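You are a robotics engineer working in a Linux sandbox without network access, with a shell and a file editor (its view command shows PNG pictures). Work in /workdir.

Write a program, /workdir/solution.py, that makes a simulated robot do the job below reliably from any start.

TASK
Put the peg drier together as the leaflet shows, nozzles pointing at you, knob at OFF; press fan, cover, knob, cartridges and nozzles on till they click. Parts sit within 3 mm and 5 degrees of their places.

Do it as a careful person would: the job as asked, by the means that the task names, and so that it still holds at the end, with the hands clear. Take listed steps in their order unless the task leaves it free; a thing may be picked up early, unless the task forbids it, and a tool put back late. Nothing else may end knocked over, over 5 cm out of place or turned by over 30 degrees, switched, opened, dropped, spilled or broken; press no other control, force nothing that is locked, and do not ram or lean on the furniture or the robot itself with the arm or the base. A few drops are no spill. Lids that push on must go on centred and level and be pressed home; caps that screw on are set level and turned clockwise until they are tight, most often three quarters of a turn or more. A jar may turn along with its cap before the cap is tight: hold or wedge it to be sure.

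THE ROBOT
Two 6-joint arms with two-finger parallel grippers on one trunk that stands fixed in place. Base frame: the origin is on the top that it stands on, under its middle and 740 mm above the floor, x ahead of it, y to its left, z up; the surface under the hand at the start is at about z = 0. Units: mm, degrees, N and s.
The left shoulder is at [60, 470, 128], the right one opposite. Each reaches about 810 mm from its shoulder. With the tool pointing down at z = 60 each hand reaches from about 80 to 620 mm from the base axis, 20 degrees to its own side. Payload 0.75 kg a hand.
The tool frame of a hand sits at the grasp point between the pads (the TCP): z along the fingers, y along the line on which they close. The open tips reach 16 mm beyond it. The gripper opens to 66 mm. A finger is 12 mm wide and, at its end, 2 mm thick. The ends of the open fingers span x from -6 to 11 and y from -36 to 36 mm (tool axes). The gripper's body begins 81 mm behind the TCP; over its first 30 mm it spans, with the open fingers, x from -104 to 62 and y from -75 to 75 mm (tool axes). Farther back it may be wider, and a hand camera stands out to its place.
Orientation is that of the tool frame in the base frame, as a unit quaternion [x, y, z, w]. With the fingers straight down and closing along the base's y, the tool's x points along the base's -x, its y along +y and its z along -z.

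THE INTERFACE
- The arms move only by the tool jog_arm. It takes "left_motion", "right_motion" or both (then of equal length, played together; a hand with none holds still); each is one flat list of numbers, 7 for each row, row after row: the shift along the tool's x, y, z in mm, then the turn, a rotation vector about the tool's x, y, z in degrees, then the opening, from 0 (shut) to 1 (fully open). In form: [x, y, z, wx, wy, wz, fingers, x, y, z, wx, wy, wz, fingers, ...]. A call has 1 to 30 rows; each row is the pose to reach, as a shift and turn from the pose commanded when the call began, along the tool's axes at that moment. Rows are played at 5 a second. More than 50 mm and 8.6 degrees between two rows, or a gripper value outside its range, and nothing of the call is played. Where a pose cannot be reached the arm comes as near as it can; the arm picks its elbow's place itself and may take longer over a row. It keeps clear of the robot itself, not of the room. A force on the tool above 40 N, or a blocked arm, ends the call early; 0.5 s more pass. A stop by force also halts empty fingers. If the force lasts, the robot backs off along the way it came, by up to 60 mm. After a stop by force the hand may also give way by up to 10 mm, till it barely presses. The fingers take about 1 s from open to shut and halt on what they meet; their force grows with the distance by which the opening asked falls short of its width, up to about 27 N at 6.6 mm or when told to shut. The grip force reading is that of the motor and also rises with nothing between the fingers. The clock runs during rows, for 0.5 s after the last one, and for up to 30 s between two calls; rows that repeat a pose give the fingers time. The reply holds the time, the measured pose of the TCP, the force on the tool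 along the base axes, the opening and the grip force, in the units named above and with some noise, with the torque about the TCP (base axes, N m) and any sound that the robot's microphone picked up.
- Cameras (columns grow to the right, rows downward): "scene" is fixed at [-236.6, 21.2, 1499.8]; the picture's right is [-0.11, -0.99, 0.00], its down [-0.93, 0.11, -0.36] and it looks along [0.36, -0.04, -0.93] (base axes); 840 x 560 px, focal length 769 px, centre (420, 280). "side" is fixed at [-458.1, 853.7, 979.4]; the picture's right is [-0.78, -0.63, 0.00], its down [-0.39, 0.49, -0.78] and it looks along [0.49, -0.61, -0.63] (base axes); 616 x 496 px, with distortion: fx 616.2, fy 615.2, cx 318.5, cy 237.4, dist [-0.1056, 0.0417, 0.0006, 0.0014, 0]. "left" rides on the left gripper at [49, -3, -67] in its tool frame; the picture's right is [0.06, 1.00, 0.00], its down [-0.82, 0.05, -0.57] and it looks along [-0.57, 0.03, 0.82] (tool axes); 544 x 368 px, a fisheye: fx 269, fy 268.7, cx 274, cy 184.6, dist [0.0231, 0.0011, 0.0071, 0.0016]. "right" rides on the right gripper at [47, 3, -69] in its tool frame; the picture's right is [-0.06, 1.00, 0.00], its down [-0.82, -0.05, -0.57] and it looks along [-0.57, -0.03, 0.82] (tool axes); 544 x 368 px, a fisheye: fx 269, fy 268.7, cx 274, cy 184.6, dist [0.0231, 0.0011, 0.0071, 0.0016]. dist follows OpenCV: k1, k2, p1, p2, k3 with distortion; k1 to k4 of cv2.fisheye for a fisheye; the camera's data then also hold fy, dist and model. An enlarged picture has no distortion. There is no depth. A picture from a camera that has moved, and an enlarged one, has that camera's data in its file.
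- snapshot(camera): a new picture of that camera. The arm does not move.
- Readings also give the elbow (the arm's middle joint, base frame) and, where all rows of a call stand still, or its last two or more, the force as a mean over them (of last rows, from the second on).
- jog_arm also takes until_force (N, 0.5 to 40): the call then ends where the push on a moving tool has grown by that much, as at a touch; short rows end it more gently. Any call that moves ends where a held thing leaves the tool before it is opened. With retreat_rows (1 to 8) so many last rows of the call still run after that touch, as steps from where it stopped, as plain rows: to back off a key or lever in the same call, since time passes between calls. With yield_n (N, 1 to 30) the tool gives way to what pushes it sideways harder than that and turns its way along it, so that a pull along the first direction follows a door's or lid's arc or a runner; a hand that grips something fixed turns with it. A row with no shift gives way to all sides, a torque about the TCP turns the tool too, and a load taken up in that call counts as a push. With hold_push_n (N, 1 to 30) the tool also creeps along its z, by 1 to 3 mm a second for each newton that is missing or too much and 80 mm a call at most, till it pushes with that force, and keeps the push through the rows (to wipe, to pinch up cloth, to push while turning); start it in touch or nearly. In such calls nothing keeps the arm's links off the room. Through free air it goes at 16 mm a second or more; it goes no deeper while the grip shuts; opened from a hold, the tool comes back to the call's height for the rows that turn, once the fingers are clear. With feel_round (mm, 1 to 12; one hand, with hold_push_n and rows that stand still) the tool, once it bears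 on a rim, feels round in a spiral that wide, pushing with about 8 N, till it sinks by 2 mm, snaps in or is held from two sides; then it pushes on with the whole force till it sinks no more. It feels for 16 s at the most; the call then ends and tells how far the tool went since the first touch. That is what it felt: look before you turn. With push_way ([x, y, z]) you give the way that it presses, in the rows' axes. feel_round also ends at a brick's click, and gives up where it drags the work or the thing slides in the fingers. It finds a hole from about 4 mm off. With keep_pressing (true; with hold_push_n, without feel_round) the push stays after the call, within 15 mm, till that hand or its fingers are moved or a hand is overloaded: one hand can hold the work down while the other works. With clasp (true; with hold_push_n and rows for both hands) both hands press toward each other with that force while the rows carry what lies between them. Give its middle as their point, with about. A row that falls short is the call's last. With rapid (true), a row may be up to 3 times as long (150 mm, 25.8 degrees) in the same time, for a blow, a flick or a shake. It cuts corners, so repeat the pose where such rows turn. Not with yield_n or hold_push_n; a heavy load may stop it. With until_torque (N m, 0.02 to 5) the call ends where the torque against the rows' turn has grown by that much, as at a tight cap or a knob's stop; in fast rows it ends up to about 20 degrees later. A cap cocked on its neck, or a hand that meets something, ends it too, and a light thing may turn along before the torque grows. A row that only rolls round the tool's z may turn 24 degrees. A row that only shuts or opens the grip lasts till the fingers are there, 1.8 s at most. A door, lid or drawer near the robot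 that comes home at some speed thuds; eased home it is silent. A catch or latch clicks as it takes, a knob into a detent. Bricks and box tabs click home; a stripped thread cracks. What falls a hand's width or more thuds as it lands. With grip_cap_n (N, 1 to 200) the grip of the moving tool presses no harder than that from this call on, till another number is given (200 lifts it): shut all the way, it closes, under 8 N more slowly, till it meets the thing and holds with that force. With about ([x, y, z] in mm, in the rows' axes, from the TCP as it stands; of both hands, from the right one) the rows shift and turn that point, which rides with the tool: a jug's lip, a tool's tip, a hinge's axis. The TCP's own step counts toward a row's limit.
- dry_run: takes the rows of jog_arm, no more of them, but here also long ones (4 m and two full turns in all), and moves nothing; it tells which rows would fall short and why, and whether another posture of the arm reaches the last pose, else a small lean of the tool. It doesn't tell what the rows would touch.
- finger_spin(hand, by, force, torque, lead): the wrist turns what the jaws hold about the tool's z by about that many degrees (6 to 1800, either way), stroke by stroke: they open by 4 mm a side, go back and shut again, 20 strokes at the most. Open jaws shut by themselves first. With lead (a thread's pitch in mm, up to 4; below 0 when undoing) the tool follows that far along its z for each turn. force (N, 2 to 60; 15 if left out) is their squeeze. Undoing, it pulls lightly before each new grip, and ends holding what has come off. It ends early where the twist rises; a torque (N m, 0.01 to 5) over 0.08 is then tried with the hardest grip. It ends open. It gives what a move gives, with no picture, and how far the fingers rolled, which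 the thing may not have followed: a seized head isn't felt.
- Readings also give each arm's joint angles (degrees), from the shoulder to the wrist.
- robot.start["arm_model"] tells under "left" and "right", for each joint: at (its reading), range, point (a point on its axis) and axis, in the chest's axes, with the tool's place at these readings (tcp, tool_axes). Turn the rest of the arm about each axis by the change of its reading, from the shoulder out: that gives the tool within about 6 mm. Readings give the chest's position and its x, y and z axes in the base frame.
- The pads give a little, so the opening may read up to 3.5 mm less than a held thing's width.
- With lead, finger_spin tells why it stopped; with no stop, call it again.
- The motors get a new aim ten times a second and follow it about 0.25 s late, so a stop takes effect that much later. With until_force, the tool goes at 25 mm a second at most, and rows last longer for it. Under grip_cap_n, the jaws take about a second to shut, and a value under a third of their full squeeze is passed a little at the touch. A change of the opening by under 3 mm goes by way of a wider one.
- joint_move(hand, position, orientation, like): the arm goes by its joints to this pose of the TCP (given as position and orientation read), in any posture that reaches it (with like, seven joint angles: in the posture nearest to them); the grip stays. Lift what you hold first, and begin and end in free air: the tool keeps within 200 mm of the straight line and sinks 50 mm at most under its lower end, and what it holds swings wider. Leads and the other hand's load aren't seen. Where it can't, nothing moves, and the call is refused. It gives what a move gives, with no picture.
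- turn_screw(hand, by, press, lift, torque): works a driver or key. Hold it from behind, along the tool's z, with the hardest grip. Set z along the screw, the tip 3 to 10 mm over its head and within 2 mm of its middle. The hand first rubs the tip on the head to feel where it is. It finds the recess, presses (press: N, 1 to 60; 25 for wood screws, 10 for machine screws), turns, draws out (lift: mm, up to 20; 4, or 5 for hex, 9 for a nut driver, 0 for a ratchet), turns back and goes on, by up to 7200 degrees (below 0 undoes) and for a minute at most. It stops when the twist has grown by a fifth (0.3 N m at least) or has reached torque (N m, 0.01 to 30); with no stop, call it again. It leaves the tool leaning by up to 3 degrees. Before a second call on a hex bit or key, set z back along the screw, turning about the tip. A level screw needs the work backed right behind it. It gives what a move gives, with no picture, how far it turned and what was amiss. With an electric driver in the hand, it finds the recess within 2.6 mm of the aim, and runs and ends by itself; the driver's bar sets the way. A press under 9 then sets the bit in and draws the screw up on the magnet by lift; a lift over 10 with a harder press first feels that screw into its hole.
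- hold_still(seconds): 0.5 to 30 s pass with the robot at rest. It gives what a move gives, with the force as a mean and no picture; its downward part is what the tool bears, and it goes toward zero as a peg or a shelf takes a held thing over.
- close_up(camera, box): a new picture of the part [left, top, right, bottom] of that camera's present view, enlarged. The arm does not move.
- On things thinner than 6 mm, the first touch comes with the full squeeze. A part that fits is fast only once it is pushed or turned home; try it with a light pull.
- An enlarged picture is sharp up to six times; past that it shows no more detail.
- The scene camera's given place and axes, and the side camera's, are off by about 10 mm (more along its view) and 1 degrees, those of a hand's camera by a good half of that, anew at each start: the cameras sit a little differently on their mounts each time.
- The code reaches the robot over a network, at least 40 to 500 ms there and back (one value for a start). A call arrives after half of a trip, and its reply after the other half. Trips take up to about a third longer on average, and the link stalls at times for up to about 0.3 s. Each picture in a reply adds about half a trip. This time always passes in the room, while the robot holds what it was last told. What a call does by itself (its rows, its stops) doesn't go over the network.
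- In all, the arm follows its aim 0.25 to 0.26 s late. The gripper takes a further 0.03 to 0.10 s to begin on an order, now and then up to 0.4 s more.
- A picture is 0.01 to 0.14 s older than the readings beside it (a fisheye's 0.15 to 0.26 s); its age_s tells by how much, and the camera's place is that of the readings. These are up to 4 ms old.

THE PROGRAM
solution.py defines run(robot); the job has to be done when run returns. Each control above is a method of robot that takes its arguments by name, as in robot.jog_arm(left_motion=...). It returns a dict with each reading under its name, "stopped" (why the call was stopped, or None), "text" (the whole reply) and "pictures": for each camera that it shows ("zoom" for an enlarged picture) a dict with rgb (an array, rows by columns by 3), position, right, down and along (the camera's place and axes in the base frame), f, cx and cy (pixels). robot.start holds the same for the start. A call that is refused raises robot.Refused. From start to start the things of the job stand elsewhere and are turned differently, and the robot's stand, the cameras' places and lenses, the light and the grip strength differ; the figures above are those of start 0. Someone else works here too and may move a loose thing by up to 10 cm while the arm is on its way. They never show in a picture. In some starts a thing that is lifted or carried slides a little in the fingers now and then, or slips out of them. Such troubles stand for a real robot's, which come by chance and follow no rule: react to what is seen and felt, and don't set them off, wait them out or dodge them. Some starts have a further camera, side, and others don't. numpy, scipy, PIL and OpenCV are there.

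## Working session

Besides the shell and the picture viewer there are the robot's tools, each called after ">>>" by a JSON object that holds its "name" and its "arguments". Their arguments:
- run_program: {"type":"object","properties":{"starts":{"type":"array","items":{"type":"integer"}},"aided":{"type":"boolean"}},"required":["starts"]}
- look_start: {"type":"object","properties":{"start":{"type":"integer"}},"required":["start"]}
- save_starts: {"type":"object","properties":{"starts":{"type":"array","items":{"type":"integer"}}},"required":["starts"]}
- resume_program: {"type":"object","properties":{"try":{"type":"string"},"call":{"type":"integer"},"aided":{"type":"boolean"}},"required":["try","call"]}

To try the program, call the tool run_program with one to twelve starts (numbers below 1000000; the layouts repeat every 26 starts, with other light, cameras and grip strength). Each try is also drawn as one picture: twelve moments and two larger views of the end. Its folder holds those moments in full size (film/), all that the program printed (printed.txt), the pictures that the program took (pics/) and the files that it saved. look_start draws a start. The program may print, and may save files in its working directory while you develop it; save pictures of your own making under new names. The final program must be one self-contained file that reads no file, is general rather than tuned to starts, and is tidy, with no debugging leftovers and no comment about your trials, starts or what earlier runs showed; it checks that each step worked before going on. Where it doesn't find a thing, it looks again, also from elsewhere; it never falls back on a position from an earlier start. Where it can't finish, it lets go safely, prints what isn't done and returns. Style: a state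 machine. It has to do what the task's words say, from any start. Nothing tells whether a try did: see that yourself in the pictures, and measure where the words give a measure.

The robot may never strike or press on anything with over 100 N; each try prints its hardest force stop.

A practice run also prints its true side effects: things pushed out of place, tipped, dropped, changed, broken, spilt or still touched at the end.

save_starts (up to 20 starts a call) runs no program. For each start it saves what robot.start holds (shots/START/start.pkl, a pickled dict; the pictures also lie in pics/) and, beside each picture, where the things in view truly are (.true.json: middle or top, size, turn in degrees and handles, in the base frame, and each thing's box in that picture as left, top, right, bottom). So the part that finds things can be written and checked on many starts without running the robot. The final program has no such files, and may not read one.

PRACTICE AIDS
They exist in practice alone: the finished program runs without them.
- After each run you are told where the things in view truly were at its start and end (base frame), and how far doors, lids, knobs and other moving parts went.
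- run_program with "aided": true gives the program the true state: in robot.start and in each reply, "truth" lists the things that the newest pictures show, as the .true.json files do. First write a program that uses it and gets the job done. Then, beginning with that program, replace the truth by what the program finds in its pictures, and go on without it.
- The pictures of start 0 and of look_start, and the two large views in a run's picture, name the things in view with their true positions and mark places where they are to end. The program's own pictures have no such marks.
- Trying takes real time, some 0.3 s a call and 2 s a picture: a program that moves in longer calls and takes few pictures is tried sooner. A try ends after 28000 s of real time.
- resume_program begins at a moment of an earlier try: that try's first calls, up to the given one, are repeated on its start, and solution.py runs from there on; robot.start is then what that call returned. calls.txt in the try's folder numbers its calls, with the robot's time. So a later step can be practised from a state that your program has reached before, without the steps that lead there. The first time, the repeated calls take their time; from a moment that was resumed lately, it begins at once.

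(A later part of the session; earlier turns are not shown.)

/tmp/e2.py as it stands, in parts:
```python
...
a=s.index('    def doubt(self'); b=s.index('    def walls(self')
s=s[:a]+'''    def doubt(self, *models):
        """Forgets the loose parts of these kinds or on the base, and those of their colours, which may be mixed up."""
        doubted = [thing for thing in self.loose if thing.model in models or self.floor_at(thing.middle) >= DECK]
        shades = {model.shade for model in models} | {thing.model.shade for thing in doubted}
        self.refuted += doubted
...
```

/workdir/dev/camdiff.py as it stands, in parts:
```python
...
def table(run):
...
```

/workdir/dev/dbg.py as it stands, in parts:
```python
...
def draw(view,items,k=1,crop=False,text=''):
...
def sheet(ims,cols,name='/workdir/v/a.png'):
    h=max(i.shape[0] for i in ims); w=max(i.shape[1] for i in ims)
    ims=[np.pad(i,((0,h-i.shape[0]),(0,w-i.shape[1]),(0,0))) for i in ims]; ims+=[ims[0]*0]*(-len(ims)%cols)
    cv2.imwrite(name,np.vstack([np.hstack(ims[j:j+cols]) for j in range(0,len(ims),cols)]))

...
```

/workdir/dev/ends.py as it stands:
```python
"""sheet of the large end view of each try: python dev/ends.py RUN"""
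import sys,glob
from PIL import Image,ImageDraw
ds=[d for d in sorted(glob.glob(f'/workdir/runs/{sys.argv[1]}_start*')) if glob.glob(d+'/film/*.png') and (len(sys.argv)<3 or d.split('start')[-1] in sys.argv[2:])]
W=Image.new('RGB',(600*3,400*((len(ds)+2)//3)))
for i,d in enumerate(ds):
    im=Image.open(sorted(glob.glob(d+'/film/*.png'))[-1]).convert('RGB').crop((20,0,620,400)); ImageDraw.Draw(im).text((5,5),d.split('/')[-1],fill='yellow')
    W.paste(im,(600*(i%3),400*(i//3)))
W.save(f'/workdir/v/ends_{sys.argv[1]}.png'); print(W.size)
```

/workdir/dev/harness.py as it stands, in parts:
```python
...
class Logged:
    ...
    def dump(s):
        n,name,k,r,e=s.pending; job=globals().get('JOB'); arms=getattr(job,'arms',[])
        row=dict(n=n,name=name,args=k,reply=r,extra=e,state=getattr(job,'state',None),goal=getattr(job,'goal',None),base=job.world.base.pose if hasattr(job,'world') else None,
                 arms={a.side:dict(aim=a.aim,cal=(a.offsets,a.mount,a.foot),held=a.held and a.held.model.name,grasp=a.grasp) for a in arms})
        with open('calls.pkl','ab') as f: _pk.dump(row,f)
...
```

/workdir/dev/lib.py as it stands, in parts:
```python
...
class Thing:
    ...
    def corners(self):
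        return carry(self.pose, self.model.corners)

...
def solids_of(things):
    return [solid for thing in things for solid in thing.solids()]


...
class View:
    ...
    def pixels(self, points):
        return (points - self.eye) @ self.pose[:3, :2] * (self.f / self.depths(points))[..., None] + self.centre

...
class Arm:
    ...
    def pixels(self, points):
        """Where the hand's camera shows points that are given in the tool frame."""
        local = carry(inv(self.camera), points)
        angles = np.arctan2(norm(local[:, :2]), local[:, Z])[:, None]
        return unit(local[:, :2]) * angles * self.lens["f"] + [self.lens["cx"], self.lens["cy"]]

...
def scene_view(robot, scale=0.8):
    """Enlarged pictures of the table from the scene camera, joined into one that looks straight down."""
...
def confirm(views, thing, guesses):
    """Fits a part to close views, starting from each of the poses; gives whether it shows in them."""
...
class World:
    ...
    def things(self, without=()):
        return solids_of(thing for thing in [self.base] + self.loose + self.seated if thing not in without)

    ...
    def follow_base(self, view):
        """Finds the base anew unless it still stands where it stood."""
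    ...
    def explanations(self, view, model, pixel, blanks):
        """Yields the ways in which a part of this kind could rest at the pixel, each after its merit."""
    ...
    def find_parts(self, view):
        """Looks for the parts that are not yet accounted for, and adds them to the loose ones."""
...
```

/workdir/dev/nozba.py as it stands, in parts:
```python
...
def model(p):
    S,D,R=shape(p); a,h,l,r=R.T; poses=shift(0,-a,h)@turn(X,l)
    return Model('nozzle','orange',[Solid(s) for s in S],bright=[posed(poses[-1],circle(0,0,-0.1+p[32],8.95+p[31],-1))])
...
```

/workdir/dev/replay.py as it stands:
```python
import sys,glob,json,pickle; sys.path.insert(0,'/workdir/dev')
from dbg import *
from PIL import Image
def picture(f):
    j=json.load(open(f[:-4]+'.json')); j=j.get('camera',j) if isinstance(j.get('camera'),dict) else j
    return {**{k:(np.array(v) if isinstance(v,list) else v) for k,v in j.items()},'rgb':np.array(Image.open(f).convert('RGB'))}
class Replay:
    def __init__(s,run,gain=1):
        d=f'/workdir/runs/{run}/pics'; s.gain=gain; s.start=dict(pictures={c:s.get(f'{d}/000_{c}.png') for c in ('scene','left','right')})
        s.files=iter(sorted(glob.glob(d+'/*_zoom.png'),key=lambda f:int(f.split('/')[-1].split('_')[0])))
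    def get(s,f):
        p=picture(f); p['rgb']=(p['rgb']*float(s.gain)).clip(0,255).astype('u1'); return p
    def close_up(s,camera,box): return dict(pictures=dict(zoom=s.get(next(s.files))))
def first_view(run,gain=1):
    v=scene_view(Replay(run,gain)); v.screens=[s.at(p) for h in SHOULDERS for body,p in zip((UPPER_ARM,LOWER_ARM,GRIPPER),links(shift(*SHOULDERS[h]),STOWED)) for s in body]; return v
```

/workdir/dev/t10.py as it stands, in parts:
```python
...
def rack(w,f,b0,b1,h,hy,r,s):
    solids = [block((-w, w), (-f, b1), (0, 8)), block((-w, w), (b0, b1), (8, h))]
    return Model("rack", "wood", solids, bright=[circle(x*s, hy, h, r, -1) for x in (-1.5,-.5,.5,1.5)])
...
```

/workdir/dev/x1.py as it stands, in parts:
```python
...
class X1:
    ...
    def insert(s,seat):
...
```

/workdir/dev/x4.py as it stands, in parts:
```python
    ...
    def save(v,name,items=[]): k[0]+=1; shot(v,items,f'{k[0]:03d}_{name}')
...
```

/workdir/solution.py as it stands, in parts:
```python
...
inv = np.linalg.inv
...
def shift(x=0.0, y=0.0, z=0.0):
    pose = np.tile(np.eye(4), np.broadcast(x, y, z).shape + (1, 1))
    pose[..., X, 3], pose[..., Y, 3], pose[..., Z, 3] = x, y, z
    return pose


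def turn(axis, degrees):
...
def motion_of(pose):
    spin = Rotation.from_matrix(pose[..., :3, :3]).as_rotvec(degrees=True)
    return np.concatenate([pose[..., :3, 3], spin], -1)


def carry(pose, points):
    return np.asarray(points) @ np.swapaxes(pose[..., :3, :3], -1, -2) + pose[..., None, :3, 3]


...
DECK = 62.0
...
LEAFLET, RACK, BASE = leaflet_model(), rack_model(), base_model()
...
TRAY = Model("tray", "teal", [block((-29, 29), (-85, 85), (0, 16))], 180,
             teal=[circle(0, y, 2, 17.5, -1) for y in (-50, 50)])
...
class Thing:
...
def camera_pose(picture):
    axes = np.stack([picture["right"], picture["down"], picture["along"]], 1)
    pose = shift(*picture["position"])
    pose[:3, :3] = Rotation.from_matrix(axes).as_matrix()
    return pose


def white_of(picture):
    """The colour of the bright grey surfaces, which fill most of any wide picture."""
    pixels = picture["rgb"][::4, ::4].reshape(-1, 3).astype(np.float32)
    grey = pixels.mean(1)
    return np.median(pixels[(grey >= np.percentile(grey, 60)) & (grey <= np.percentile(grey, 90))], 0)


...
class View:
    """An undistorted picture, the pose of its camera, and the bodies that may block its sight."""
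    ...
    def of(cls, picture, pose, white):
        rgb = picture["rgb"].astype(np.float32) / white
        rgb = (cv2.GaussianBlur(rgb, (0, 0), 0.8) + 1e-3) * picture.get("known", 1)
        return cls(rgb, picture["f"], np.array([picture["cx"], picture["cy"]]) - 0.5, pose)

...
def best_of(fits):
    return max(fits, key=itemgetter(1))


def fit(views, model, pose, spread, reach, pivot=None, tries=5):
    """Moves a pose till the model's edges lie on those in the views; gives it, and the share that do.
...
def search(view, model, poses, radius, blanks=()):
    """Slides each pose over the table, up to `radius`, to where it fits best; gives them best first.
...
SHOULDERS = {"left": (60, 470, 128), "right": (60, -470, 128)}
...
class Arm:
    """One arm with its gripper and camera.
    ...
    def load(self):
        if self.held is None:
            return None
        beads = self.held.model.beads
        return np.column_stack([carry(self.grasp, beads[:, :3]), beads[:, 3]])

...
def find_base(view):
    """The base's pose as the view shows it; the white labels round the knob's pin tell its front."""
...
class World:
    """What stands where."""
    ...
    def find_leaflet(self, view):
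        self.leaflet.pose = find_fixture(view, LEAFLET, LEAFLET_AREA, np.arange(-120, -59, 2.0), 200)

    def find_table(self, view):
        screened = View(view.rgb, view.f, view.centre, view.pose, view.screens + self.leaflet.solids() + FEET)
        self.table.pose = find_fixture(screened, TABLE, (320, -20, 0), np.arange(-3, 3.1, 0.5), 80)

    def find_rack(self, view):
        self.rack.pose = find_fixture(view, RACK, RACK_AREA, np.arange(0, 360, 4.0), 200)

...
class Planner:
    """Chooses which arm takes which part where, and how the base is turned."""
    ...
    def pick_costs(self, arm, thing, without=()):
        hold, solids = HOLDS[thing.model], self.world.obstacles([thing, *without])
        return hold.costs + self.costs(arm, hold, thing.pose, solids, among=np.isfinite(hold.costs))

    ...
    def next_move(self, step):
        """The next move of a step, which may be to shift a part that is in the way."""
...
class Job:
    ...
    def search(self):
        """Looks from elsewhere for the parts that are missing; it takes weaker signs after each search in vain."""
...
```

```bash
cd /workdir && sed -n '/^class Seat/,/^# -----/p' solution.py | head -150; grep -n "TRAY" solution.py
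```

```text
class Seat:
    """A part's place on the base; `entry` is how far above it the part first meets something."""
    model: Model
    pose: np.ndarray
    entry: float
    clicks: bool
    filled: bool = False

    @property
    def slack(self):
        """The height up to which a part that goes no deeper counts as home."""
        return min(0.6 * self.entry, 8)


def leaflet_steps():
    """The seats in the leaflet's order, grouped into steps within which the order is free."""
    return [[Seat(FAN, shift(*WELL, -20), 12.5, True)],
            [Seat(FILTER, shift(*WELL, -7), 6, False)],
            [Seat(COVER, shift(*WELL), 19, True)],
            [Seat(CARTRIDGE, shift(*bay), 14, True) for bay in BAYS],
            [Seat(KNOB, shift(*PIN), 10, True)],
            [Seat(TRAY, shift(x), 7, False) for x in (-120, 120)],
            [Seat(TUBE, shift(*socket, -20), 27, False) for socket in SOCKETS],
            [Seat(NOZZLE, shift(*socket, 125), 18, True) for socket in SOCKETS]]


# ---------------------------------------------------------------- fitting shapes to pictures
281:TRAY = Model("tray", "teal", [block((-29, 29), (-85, 85), (0, 16))], 180,
341:            [Seat(TRAY, shift(x), 7, False) for x in (-120, 120)],
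1043:SEARCH_ROUNDS = [("teal", [COVER, TRAY], True), ("green", [CARTRIDGE], True), ("red", [FAN], True),
1215:        trays = solids_of(thing for thing in self.seated if thing.model is TRAY)
1225:        for floor in (DECK + TRAY.height, DECK, 32, 8, 0):
1267:        known = solids_of(self.loose + [thing for thing in self.seated if thing.model is not TRAY or TRAY in wanted])
1335:    Hold(TRAY, [(0, 10), (25, 10), (-25, 10)], {90: 58}),
1339:TRAY_WALLS = [block((x - 1, x + 1), (-85, 85), (0, 16)) for x in (-28, 28)]
1340:HOOK = Hold(Model("inside of a tray", None, [block((-29, 29), (-85, 85), (0, 2)), *TRAY_WALLS]), [(0, 13)], {"any": 0})
1425:        unsure = (hold.leans / 35) ** 4 + ((61 - elbows).clip(0) / (6 if seat.model in (TUBE, TRAY) else 12)) ** 2
1481:        if thing.model is not TRAY or not thing.upright:
1483:        hold, without = HOLDS[TRAY], [thing, *without]
1487:            on_table = (np.abs(carry(inv(self.world.table.pose) @ goal, TRAY.corners)[:, :2]) < (400, 600)).all()
1488:            if on_table and Thing(TRAY, goal).gap(self.world.fixtures() + things) > 3:
2031:        collars_free = not any(thing.model is TRAY for thing in world.seated)
```

View /workdir/runs/036_start388/film.png

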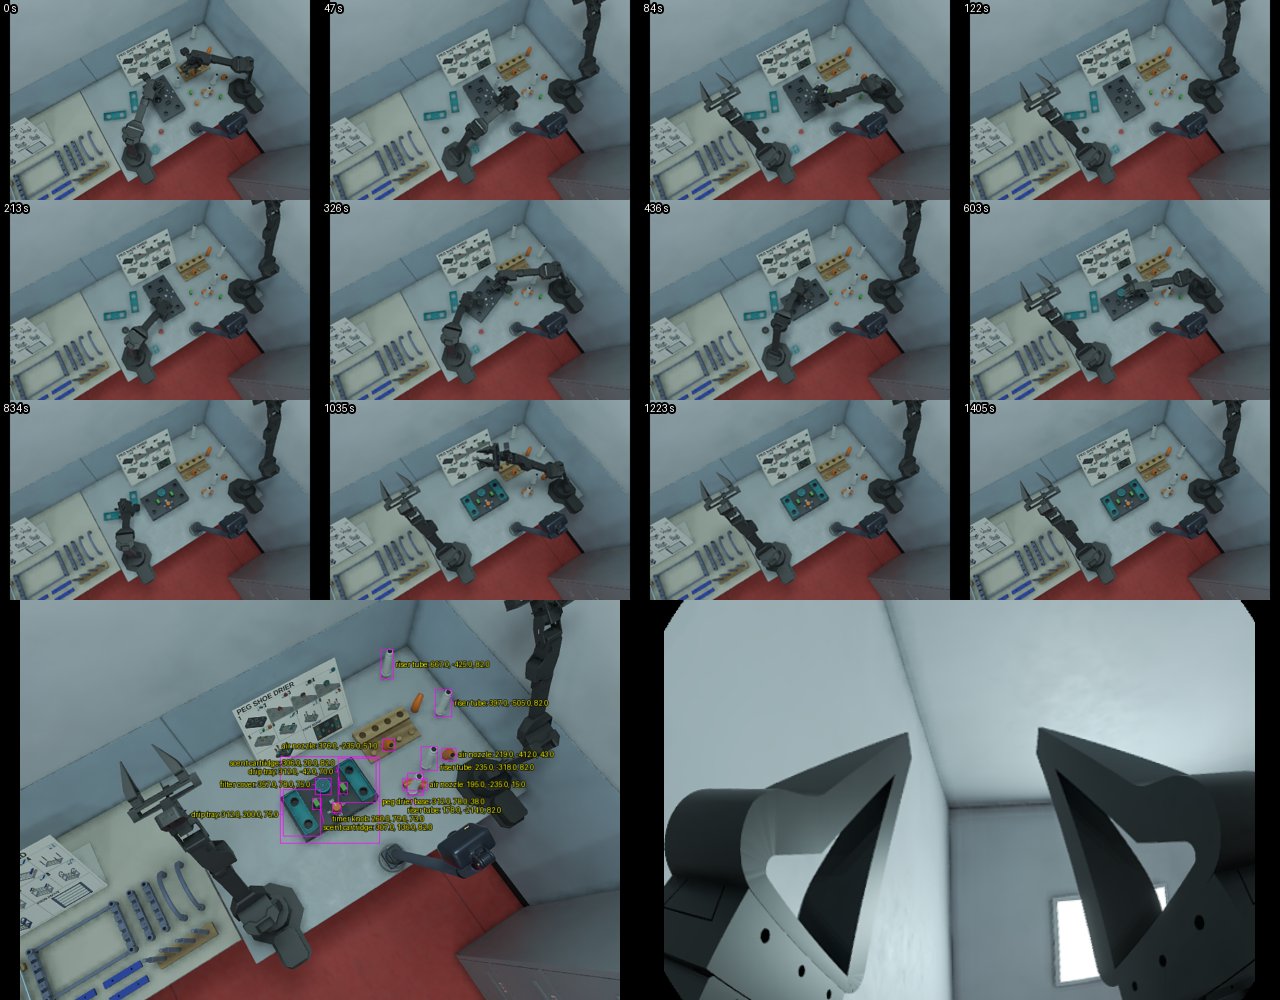

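```bash
cd /workdir && python - <<'E'
from PIL import Image,ImageDraw
import json
W=Image.new('RGB',(544*3,544*2))
for i,n in enumerate((640,650,652,671,693,696)):
    im=Image.open(f'runs/036_start388/pics/{n}_zoom.png').convert('RGB'); ImageDraw.Draw(im).text((5,5),str(n),fill='yellow'); W.paste(im.resize((544,544)),(544*(i%3),544*(i//3)))
    j=json.load(open(f'runs/036_start388/pics/{n}_zoom.json')); print(n,j['position'],j['along'])
W.save('v/a.png')
E
awk '$1>=595 && $1<=665' runs/036_start388/calls.txt | tr '\n' ';'; sed -n 272,300p solution.py; sed -n '/^class Thing/,/^def /p' solution.py
```

```text
640 [437.7, 277.1, 155.0] [0.3538, -0.0689, -0.9327]
650 [349.6, 266.5, 196.7] [-0.3721, 0.0544, -0.9266]
652 [349.4, 266.6, 196.6] [-0.3721, 0.0546, -0.9266]
671 [310.6, 203.1, 212.1] [-0.3552, 0.0518, -0.9334]
693 [313.9, 191.1, 355.3] [0.1956, 0.1745, -0.965]
696 [421.8, 297.4, 310.9] [-0.3406, -0.1117, -0.9336]
595 887.7 s jog_arm;596 888.6 s jog_arm;597 889.9 s jog_arm;598 891.0 s jog_arm;599 892.8 s jog_arm;600 894.6 s jog_arm;601 901.6 s jog_arm;602 902.8 s hold_still;603 903.0 s close_up;604 904.2 s hold_still;605 904.4 s close_up;606 906.8 s jog_arm;607 907.9 s jog_arm;608 909.0 s jog_arm;609 909.9 s jog_arm;610 910.8 s jog_arm;611 911.6 s jog_arm;612 912.5 s jog_arm;613 913.4 s jog_arm;614 914.3 s jog_arm;615 915.1 s jog_arm;616 916.0 s jog_arm;617 916.9 s jog_arm;618 918.0 s jog_arm;619 919.3 s jog_arm;620 920.4 s jog_arm;621 921.6 s jog_arm;622 923.7 s jog_arm;623 924.9 s hold_still;624 925.0 s close_up;625 926.1 s joint_move;626 927.0 s joint_move;627 932.7 s jog_arm;628 934.6 s jog_arm;629 935.5 s joint_move;630 935.9 s close_up;631 936.3 s close_up;632 936.6 s close_up;633 937.0 s close_up;634 937.3 s close_up;635 937.6 s close_up;636 938.0 s close_up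;637 938.3 s close_up;638 938.6 s close_up;639 939.0 s close_up;640 939.3 s close_up;641 955.3 s joint_move;642 956.2 s joint_move;643 962.1 s jog_arm;644 963.3 s hold_still;645 963.4 s close_up;646 966.2 s jog_arm;647 967.4 s hold_still;648 967.5 s close_up;649 974.2 s joint_move;650 975.1 s joint_move;651 981.0 s jog_arm;652 982.8 s jog_arm;653 983.7 s joint_move;654 984.1 s close_up;655 984.4 s close_up;656 984.8 s close_up;657 985.1 s close_up;658 985.4 s close_up;659 985.7 s close_up;660 986.1 s close_up;661 986.5 s close_up;662 986.9 s close_up;663 987.1 s close_up;664 987.5 s close_up;665 1006.4 s jog_arm;FILTER = Model("filter", "any", [lathe((25.5, 0), (25.5, 26))], 0, [(0, 90)],
               bright=[circle(0, 0, 24.8, 10.9), circle(0, 0, 26, 25.5, -1)])
COVER = Model("cover", "teal", [lathe((29.55, 0), (29.55, 23.7), (28.6, 24.6))], 0, [(0, 90)],
              bright=[circle(0, 0, 25, r + 1.15 * way, -way) for r in (6.9, 11.9, 16.9, 21.9) for way in (-1, 1)])
CARTRIDGE = Model("cartridge", "green", [rounded_block(9.05, 15.05, 40, 0.6)], 180, [(0, 90), (90, 90)],
                  bright=[posed(turn(Z, side) @ turn(X, 90), rectangle(0, z, 9, 10.5, 1.05, -1, (-0.7, 0.7)))
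                          for side in (90, 270) for z in (21.3, 25.7, 30.0, 34.4)])
KNOB = Model("knob", "orange", [lathe((16.25, 0), (16.4, 16), (15.6, 19), (14.2, 20))], 360, [(0, 90)],
             orange=[rectangle(0, 8.3, 20, 1.65, 6.3, -1, spacing=0.8)])
TRAY = Model("tray", "teal", [block((-29, 29), (-85, 85), (0, 16))], 180,
             teal=[circle(0, y, 2, 17.5, -1) for y in (-50, 50)])
TUBE = Model("tube", "any", [lathe((12, 0), (13, 1.5), (13, 27)), lathe((21, 27), (21, 30)),
                             lathe((15.05, 30), (15.05, 145)), lathe((13.05, 145), (13.05, 160.2), (11, 162.5))],
             0, [(0, 93)], [(0, 65), (0, 115)], bright=[circle(0, 0, 163, 9.4, -1)])
NOZZLE = nozzle_model()


@dataclass(eq=False)
class Thing:
    model: Model
    pose: np.ndarray
    examined: bool = False

    def solids(self):
        return [solid.at(self.pose) for solid in self.model.solids]

    @property
    def middle(self):
        return carry(self.pose, [self.model.middle])[0]
class Thing:
    model: Model
    pose: np.ndarray
    examined: bool = False

    def solids(self):
        return [solid.at(self.pose) for solid in self.model.solids]

    @property
    def middle(self):
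        return carry(self.pose, [self.model.middle])[0]

    @property
    def upright(self):
        return tilt_of(self.pose) < 10

    @property
    def corners(self):
        return carry(self.pose, self.model.corners)

    def gap(self, solids):
        """The room between the thing and the solids, up to 40 mm; `pose` may hold several poses."""
        return clearance(carry(self.pose, self.model.beads[:, :3]), self.model.beads[:, 3], solids, 40)


def solids_of(things):
```

View /workdir/v/a.png

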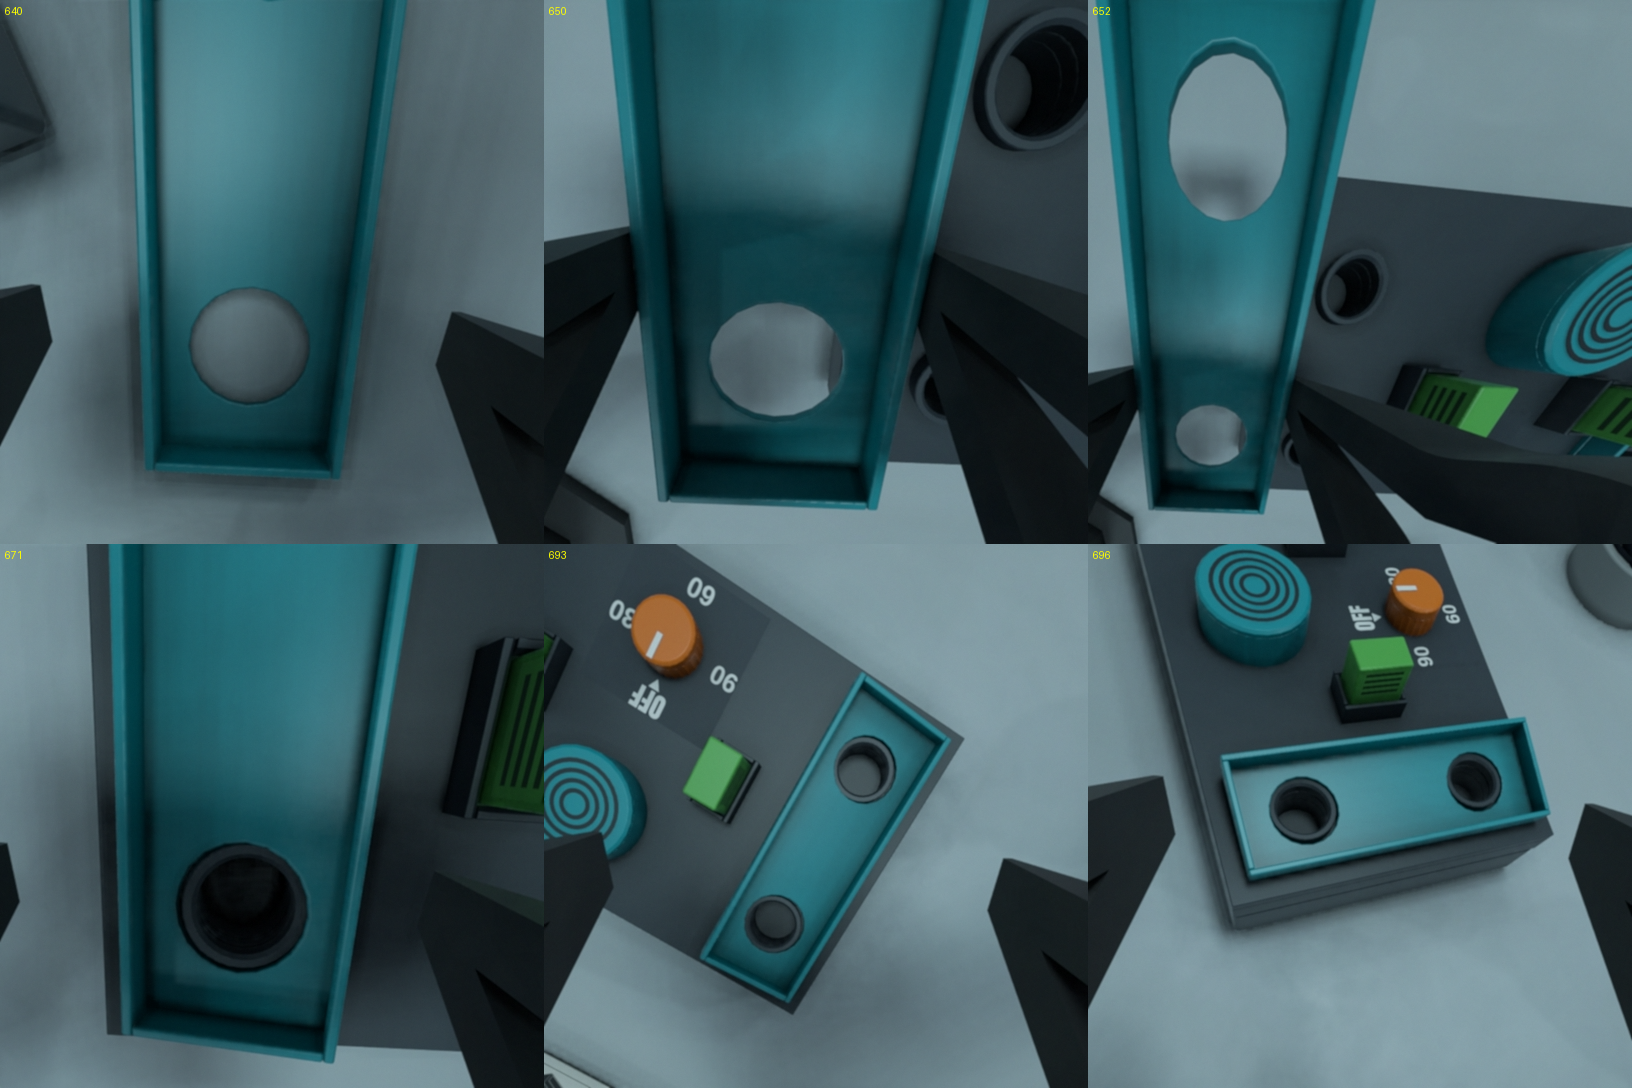

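```bash
cd /workdir && grep -n "^def level" -A6 solution.py; grep -n "^def yaw_of" -A4 solution.py; grep -n "^def tilt_of" -A4 solution.py; grep -n "thing\.pose\|\.pose @ hold\|\.pose @ self.hold" solution.py; cat > dev/y5.py <<'E'
import sys,time; sys.path.insert(0,'/workdir/dev')
from replay import *
run='036_start388'; base=shift(312,78,DECK)@turn(Z,-90)
if len(sys.argv)>1:
  for n in (693,696):
    p=picture(f'/workdir/runs/{run}/pics/{n}_zoom.png'); v=View.of(p,camera_pose(p),white_of(picture(f'/workdir/runs/{run}/pics/000_left.png')))
    v.screens=[]; g=search(v,BASE,base@turn(Z,np.arange(-8,9,2.)),40)[0]
    b,a=fit([v],BASE,g,[20,20,20,5,5,5],10,tries=12)
    t,a2=best_of(fit([v],TRAY,b@shift(x,0,5)@turn(Y,r),[8,8,6,6,6,10],4,tries=4) for x in(-120,) for r in(-10,0,10))
    print(n,round(a,2),round(a2,2),motion_of(inv(b@shift(-120))@t))
v=first_view(run); w=World(); seen=find_base(v); v.pose=shift(325,79,DECK)@turn(Z,-1)@inv(seen)@v.pose
w.find_leaflet(v); w.find_table(v); w.find_rack(v); w.base.pose=base
class R:
    start=pickle.load(open('/workdir/shots/24/start.pkl','rb'))
arms=[Arm(R,s) for s in SHOULDERS]; pl=Planner(w,arms)
for s in w.seats[:6]+[w.seats[7]]: s.filled=True
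seat=w.seats[6]
for roll,pitch,yaw in ((0,0,0),(-4,0,0),(-7,0,0),(-10,0,0),(-13,0,0),(-20,0,0),(10,0,0),(0,4,0),(0,4,12),(-6,3,25)):
    pose=base@shift(-120)@turn(Z,yaw)@turn(Y,roll)@turn(X,pitch); pose=shift(z=DECK-carry(pose,TRAY.corners)[:,2].min())@pose
    t=Thing(TRAY,pose,True); w.loose=[t]; m=pl.next_move(w.steps[5])
    print(roll,pitch,yaw,t.middle,[round(pl.pick_costs(a,t).min(),1) for a in arms],round(m.cost,1),m.arm and m.arm.side,'seat' if m.seat else 'drag' if m.dragged else 'table')
E
python dev/y5.py fit
```

```text
84:def level(pose, height):
85-    """The pose set upright at the given height."""
86-    return shift(pose[X, 3], pose[Y, 3], height) @ turn(Z, yaw_of(pose))
87-
88-
89-class Solid:
90-    """A convex body, kept as its corners and its bounding planes."""
76:def yaw_of(pose):
77-    return np.degrees(np.arctan2(pose[..., Y, X], pose[..., X, X]))
78-
79-
80-def tilt_of(pose):
80:def tilt_of(pose):
81-    return np.degrees(np.arccos(np.clip(pose[..., Z, Z], -1, 1)))
82-
83-
84-def level(pose, height):
1083:    points = outline(view, thing.model, thing.pose)[0]
1114:    thing.pose, thing.examined = squared(thing.model, pose), True
1206:            points = carry(thing.pose, thing.model.beads[:, :3])
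1207:            pose, agreement = fit([near], thing.model, thing.pose, [4, 4, 0.3, 0.3, 0.3, 2], 6)
1238:                thing.pose, agreement = fit([near], model, thing.pose, play_of(thing, 6), 3, tries=2)
1240:                thing.pose = squared(model, self.onto_floor(view, model, thing.pose))
1361:        return self.thing.pose @ self.hold.grasps[self.choice]
1419:        return hold.costs + self.costs(arm, hold, thing.pose, solids, among=np.isfinite(hold.costs))
1467:        rest = max(model.lies, key=lambda rest: rest[Z, :3] @ thing.pose[Z, :3])
1486:            goal = thing.pose @ shift(distance)
1489:                ends = thing.pose, goal @ shift(np.sign(distance) * HOOK_PLAY)
1849:        guesses = [thing.pose]
1852:            guesses += search(view, model, shift(*thing.middle) @ turns @ shift(*-thing.middle) @ thing.pose, 20)[:1]
1860:        thing.pose, thing.examined = pose, True
1962:        thing.pose = pose
2059:        if views and not confirm(views, thing, [thing.pose, *guesses]):
2099:        move, planned = self.move, self.move.thing.pose
2103:        if norm(motion_of(inv(planned) @ move.thing.pose)) > 12:
2110:        pull = place_of(self.move.goal) - place_of(thing.pose)
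2114:        thing.pose = self.move.goal
2223:        thing.pose = pose if agreement > 0.5 else home
2224:        tilt = tilt_of(thing.pose)
2225:        rise = thing.pose[Z, 3] - home[Z, 3] + 25 * np.radians(tilt)
2229:        twist = abs(wrap(yaw_of(thing.pose) - yaw_of(home))) * (seat.model in (KNOB, NOZZLE))
2242:            return np.abs(unit(place_of(tools @ arm.camera) - thing.middle) @ thing.pose[:3, axis]) / (1 - bound)
2285:        guesses = [thing.pose @ shift(z=height) @ tip for height in np.linspace(0, seat.entry, 4) for tip in tips]
693 0.73 0.84 [ -0.52   0.61   6.35   0.47 -14.66  -0.14]
696 0.72 0.7 [  0.12  -0.65   0.91  -2.2  -17.9   -0.63]
0 0 0 [312. 198.  70.] [np.float64(4.6), np.float64(inf)] 5.0 left seat
-4 0 0 [312.   198.56  72.  ] [np.float64(3.6), np.float64(inf)] 5.4 left seat
-7 0 0 [312.   198.97  73.47] [np.float64(4.0), np.float64(inf)] 5.9 left seat
-10 0 0 [312.   199.39  74.91] [np.float64(4.6), np.float64(inf)] 6.5 left seat
-13 0 0 [312.   199.8   76.32] [np.float64(5.4), np.float64(inf)] 7.2 left seat
-20 0 0 [312.   200.74  79.44] [np.float64(7.8), np.float64(inf)] 11.0 left seat
10 0 0 [312.   196.61  74.91] [np.float64(6.4), np.float64(inf)] 8.3 left seat
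0 4 0 [311.44 198.    75.91] [np.float64(2.0), np.float64(inf)] 2.8 left seat
0 4 12 [311.45 197.88  75.91] [np.float64(1.6), np.float64(inf)] 7.2 left seat
-6 3 25 [311.27 198.58  77.4 ] [np.float64(1.2), np.float64(inf)] inf None table
```

```bash
cd /workdir && cat > dev/y6.py <<'E'
import sys,time; sys.path.insert(0,'/workdir/dev')
from replay import *
run='036_start388'; base=shift(312,78,DECK)@turn(Z,-90); d=f'/workdir/runs/{run}/pics'
v=first_view(run); screens=v.screens; w=World(); seen=find_base(v); err=shift(325,79,DECK)@turn(Z,-1)@inv(seen); v.pose=err@v.pose
w.find_leaflet(v); w.find_table(v); w.find_rack(v); w.base.pose=base
class R:
    start=pickle.load(open('/workdir/shots/24/start.pkl','rb'))
arms=[Arm(R,s) for s in SHOULDERS]; pl=Planner(w,arms)
for s in w.seats[:6]+[w.seats[7]]: s.filled=True
home=base@shift(-120)
def tell(name):
    m=pl.next_move(w.steps[5])
    print(name,[(t.model.name,motion_of(inv(home)@(t.pose if t.pose[:3,0]@home[:3,0]>0 else t.pose@turn(Z,180)))) for t in w.loose if t.model is TRAY],round(m.cost,1),m.arm and m.arm.side,m.thing and m.thing.model.name,'seat' if m.seat else 'table')
ims=[]
for first in (678,703):
    r=Replay(run); r.files=iter(f'{d}/{n}_zoom.png' for n in range(first,first+11))
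    v=scene_view(r); v.screens=screens; v.pose=err@v.pose
    w.loose=[t for t in w.loose if t.model is not TRAY]; w.base.pose=base
    w.follow_base(v); print('base',motion_of(inv(base)@w.base.pose)); w.find_parts(v); tell(first)
    part=v.part(v.pixels(w.base.corners),30); ims+=[draw(part,[(t.model,t.pose) for t in w.loose if t.model is TRAY])]
    px=v.pixels(carry(home,[TRAY.middle])[0])
    v.screens=screens+w.things([w.base]+[t for t in w.loose if t.model is TRAY])
    for merit,t in w.explanations(v,TRAY,px,[]): print('   expl',round(merit,2),motion_of(inv(home)@t.pose))
    v.screens=screens
views=[]
for n in (693,696):
    p=picture(f'{d}/{n}_zoom.png'); v=View.of(p,camera_pose(p),white_of(picture(f'{d}/000_left.png')))
    v.screens=[]; g=search(v,BASE,base@turn(Z,np.arange(-8,9,2.)),40)[0]
    v.screens=solids_of(Thing(s.model,g@s.pose) for s in w.seats[:8])
    b,a=fit([v],BASE,g,[20,20,20,5,5,5],10,tries=12); print('base fit',a); v.pose=base@inv(b)@v.pose; v.screens=w.things([t for t in w.loose if t.model is TRAY]); views+=[v]
for roll in (0,-10,-20):
    t=Thing(TRAY,home@shift(z=3)@turn(Y,roll)); print(confirm(views,t,[t.pose]),motion_of(inv(home)@t.pose),'lowest',t.corners[:,2].min().round(1),[round(pl.pick_costs(a,t,w.loose).min(),1) for a in arms])
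sheet(ims+[draw(v,[(TRAY,t.pose)]) for v in views],2)
pickle.dump((w.leaflet.pose,w.table.pose,w.rack.pose,err),open('/tmp/y6.pkl','wb'))
E
python dev/y6.py
```

```text
base [0. 0. 0. 0. 0. 0.]
678 [('tray', array([-3.21,  2.18,  0.07, -0.  ,  0.12, -0.43]))] inf None None table
   expl 0.78 [ -3.26   1.96   0.09   0.2    0.03 179.56]
   expl 0.79 [ -3.21   2.14   0.09   0.2    0.03 179.57]
   expl 0.79 [ -3.24   2.07   0.09   0.21   0.03 179.58]
base [0. 0. 0. 0. 0. 0.]
703 [('tray', array([-3.06,  2.12,  0.05,  0.  ,  0.09, -0.4 ]))] inf None None table
   expl 0.78 [ -3.28   2.02   0.09   0.21   0.03 179.55]
   expl 0.79 [ -3.24   2.22   0.09   0.21   0.03 179.56]
   expl 0.8 [ -3.1    1.96   0.05   0.16  -0.   179.62]
base fit 0.8934426229508197
base fit 0.9841269841269841
True [-1.44  0.62  7.69  1.01 -2.89 -0.11] lowest 66.7 [np.float64(0.7), np.float64(inf)]
True [-0.65  0.21  7.16  0.71 -9.83 -0.23] lowest 63.1 [np.float64(2.3), np.float64(inf)]
True [ -0.2    0.31   3.57  -0.99 -18.08   0.15] lowest 55.1 [np.float64(inf), np.float64(inf)]
```

```bash
cd /workdir && md5sum solution.py /tmp/final_036.py && wc -l solution.py && ls && ls src dev && python dev/ends.py 036 2>&1 | tail -5
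```

```text
c7ad421ce1818547815ca6825f564e17  solution.py
c7ad421ce1818547815ca6825f564e17  /tmp/final_036.py
2314 solution.py
build.py
dev
pics
runs
shots
solution.py
src
start0
top.py
v
dev:
__pycache__
blind.py
body.py
body2.py
body3.py
brief.py
cal.pkl
cal.py
calls.py
camdiff.py
chk.py
dbg.py
drops.py
ed.py
ends.py
endstat.py
ent.py
expo.py
fake.py
filt.py
fitstat.py
fuzz.sh
harness.py
hid.py
id1.py
id10.py
id2.py
id3.py
id4.py
id5.py
id6.py
id7.py
id8.py
id9.py
jumps.py
k0.py
laterr.py
laterr2.py
lib.py
lie.py
lint.py
m1.py
m2.py
m3.py
m4.py
m5.py
m6.py
m7.py
m8.py
m9.py
mkworld.py
noz.py
noz2.py
noz3.py
nozba.py
nozp.npy
odd.py
ov.py
p1.py
p2.py
p3.py
p4.py
pecks.py
ph.py
ph2.py
ph3.py
ph4.py
ph_0.pkl
ph_1.pkl
ph_cases.pkl
plan_test.py
plot.py
replay.py
resid.py
room.py
roomstat.py
sh.py
src_ctx10
src_ctx6
src_ctx7
sv.py
t1.pkl
t1.py
t10.py
t11.py
t12.py
t13.py
t2.py
t3.py
t4.py
t5.py
t6.py
t7.py
t8.py
t9.py
tb.py
v0.py
worlds
x1.py
x2.py
x3.py
x4.py
x5.py
y1.py
y2.py
y3.py
y4.py
y5.py
y6.py

src:
a_geometry.py
b_models.py
c_vision.py
d_arm.py
e_survey.py
f_plan.py
g_calibration.py
h_job.py
(1800, 1600)
```

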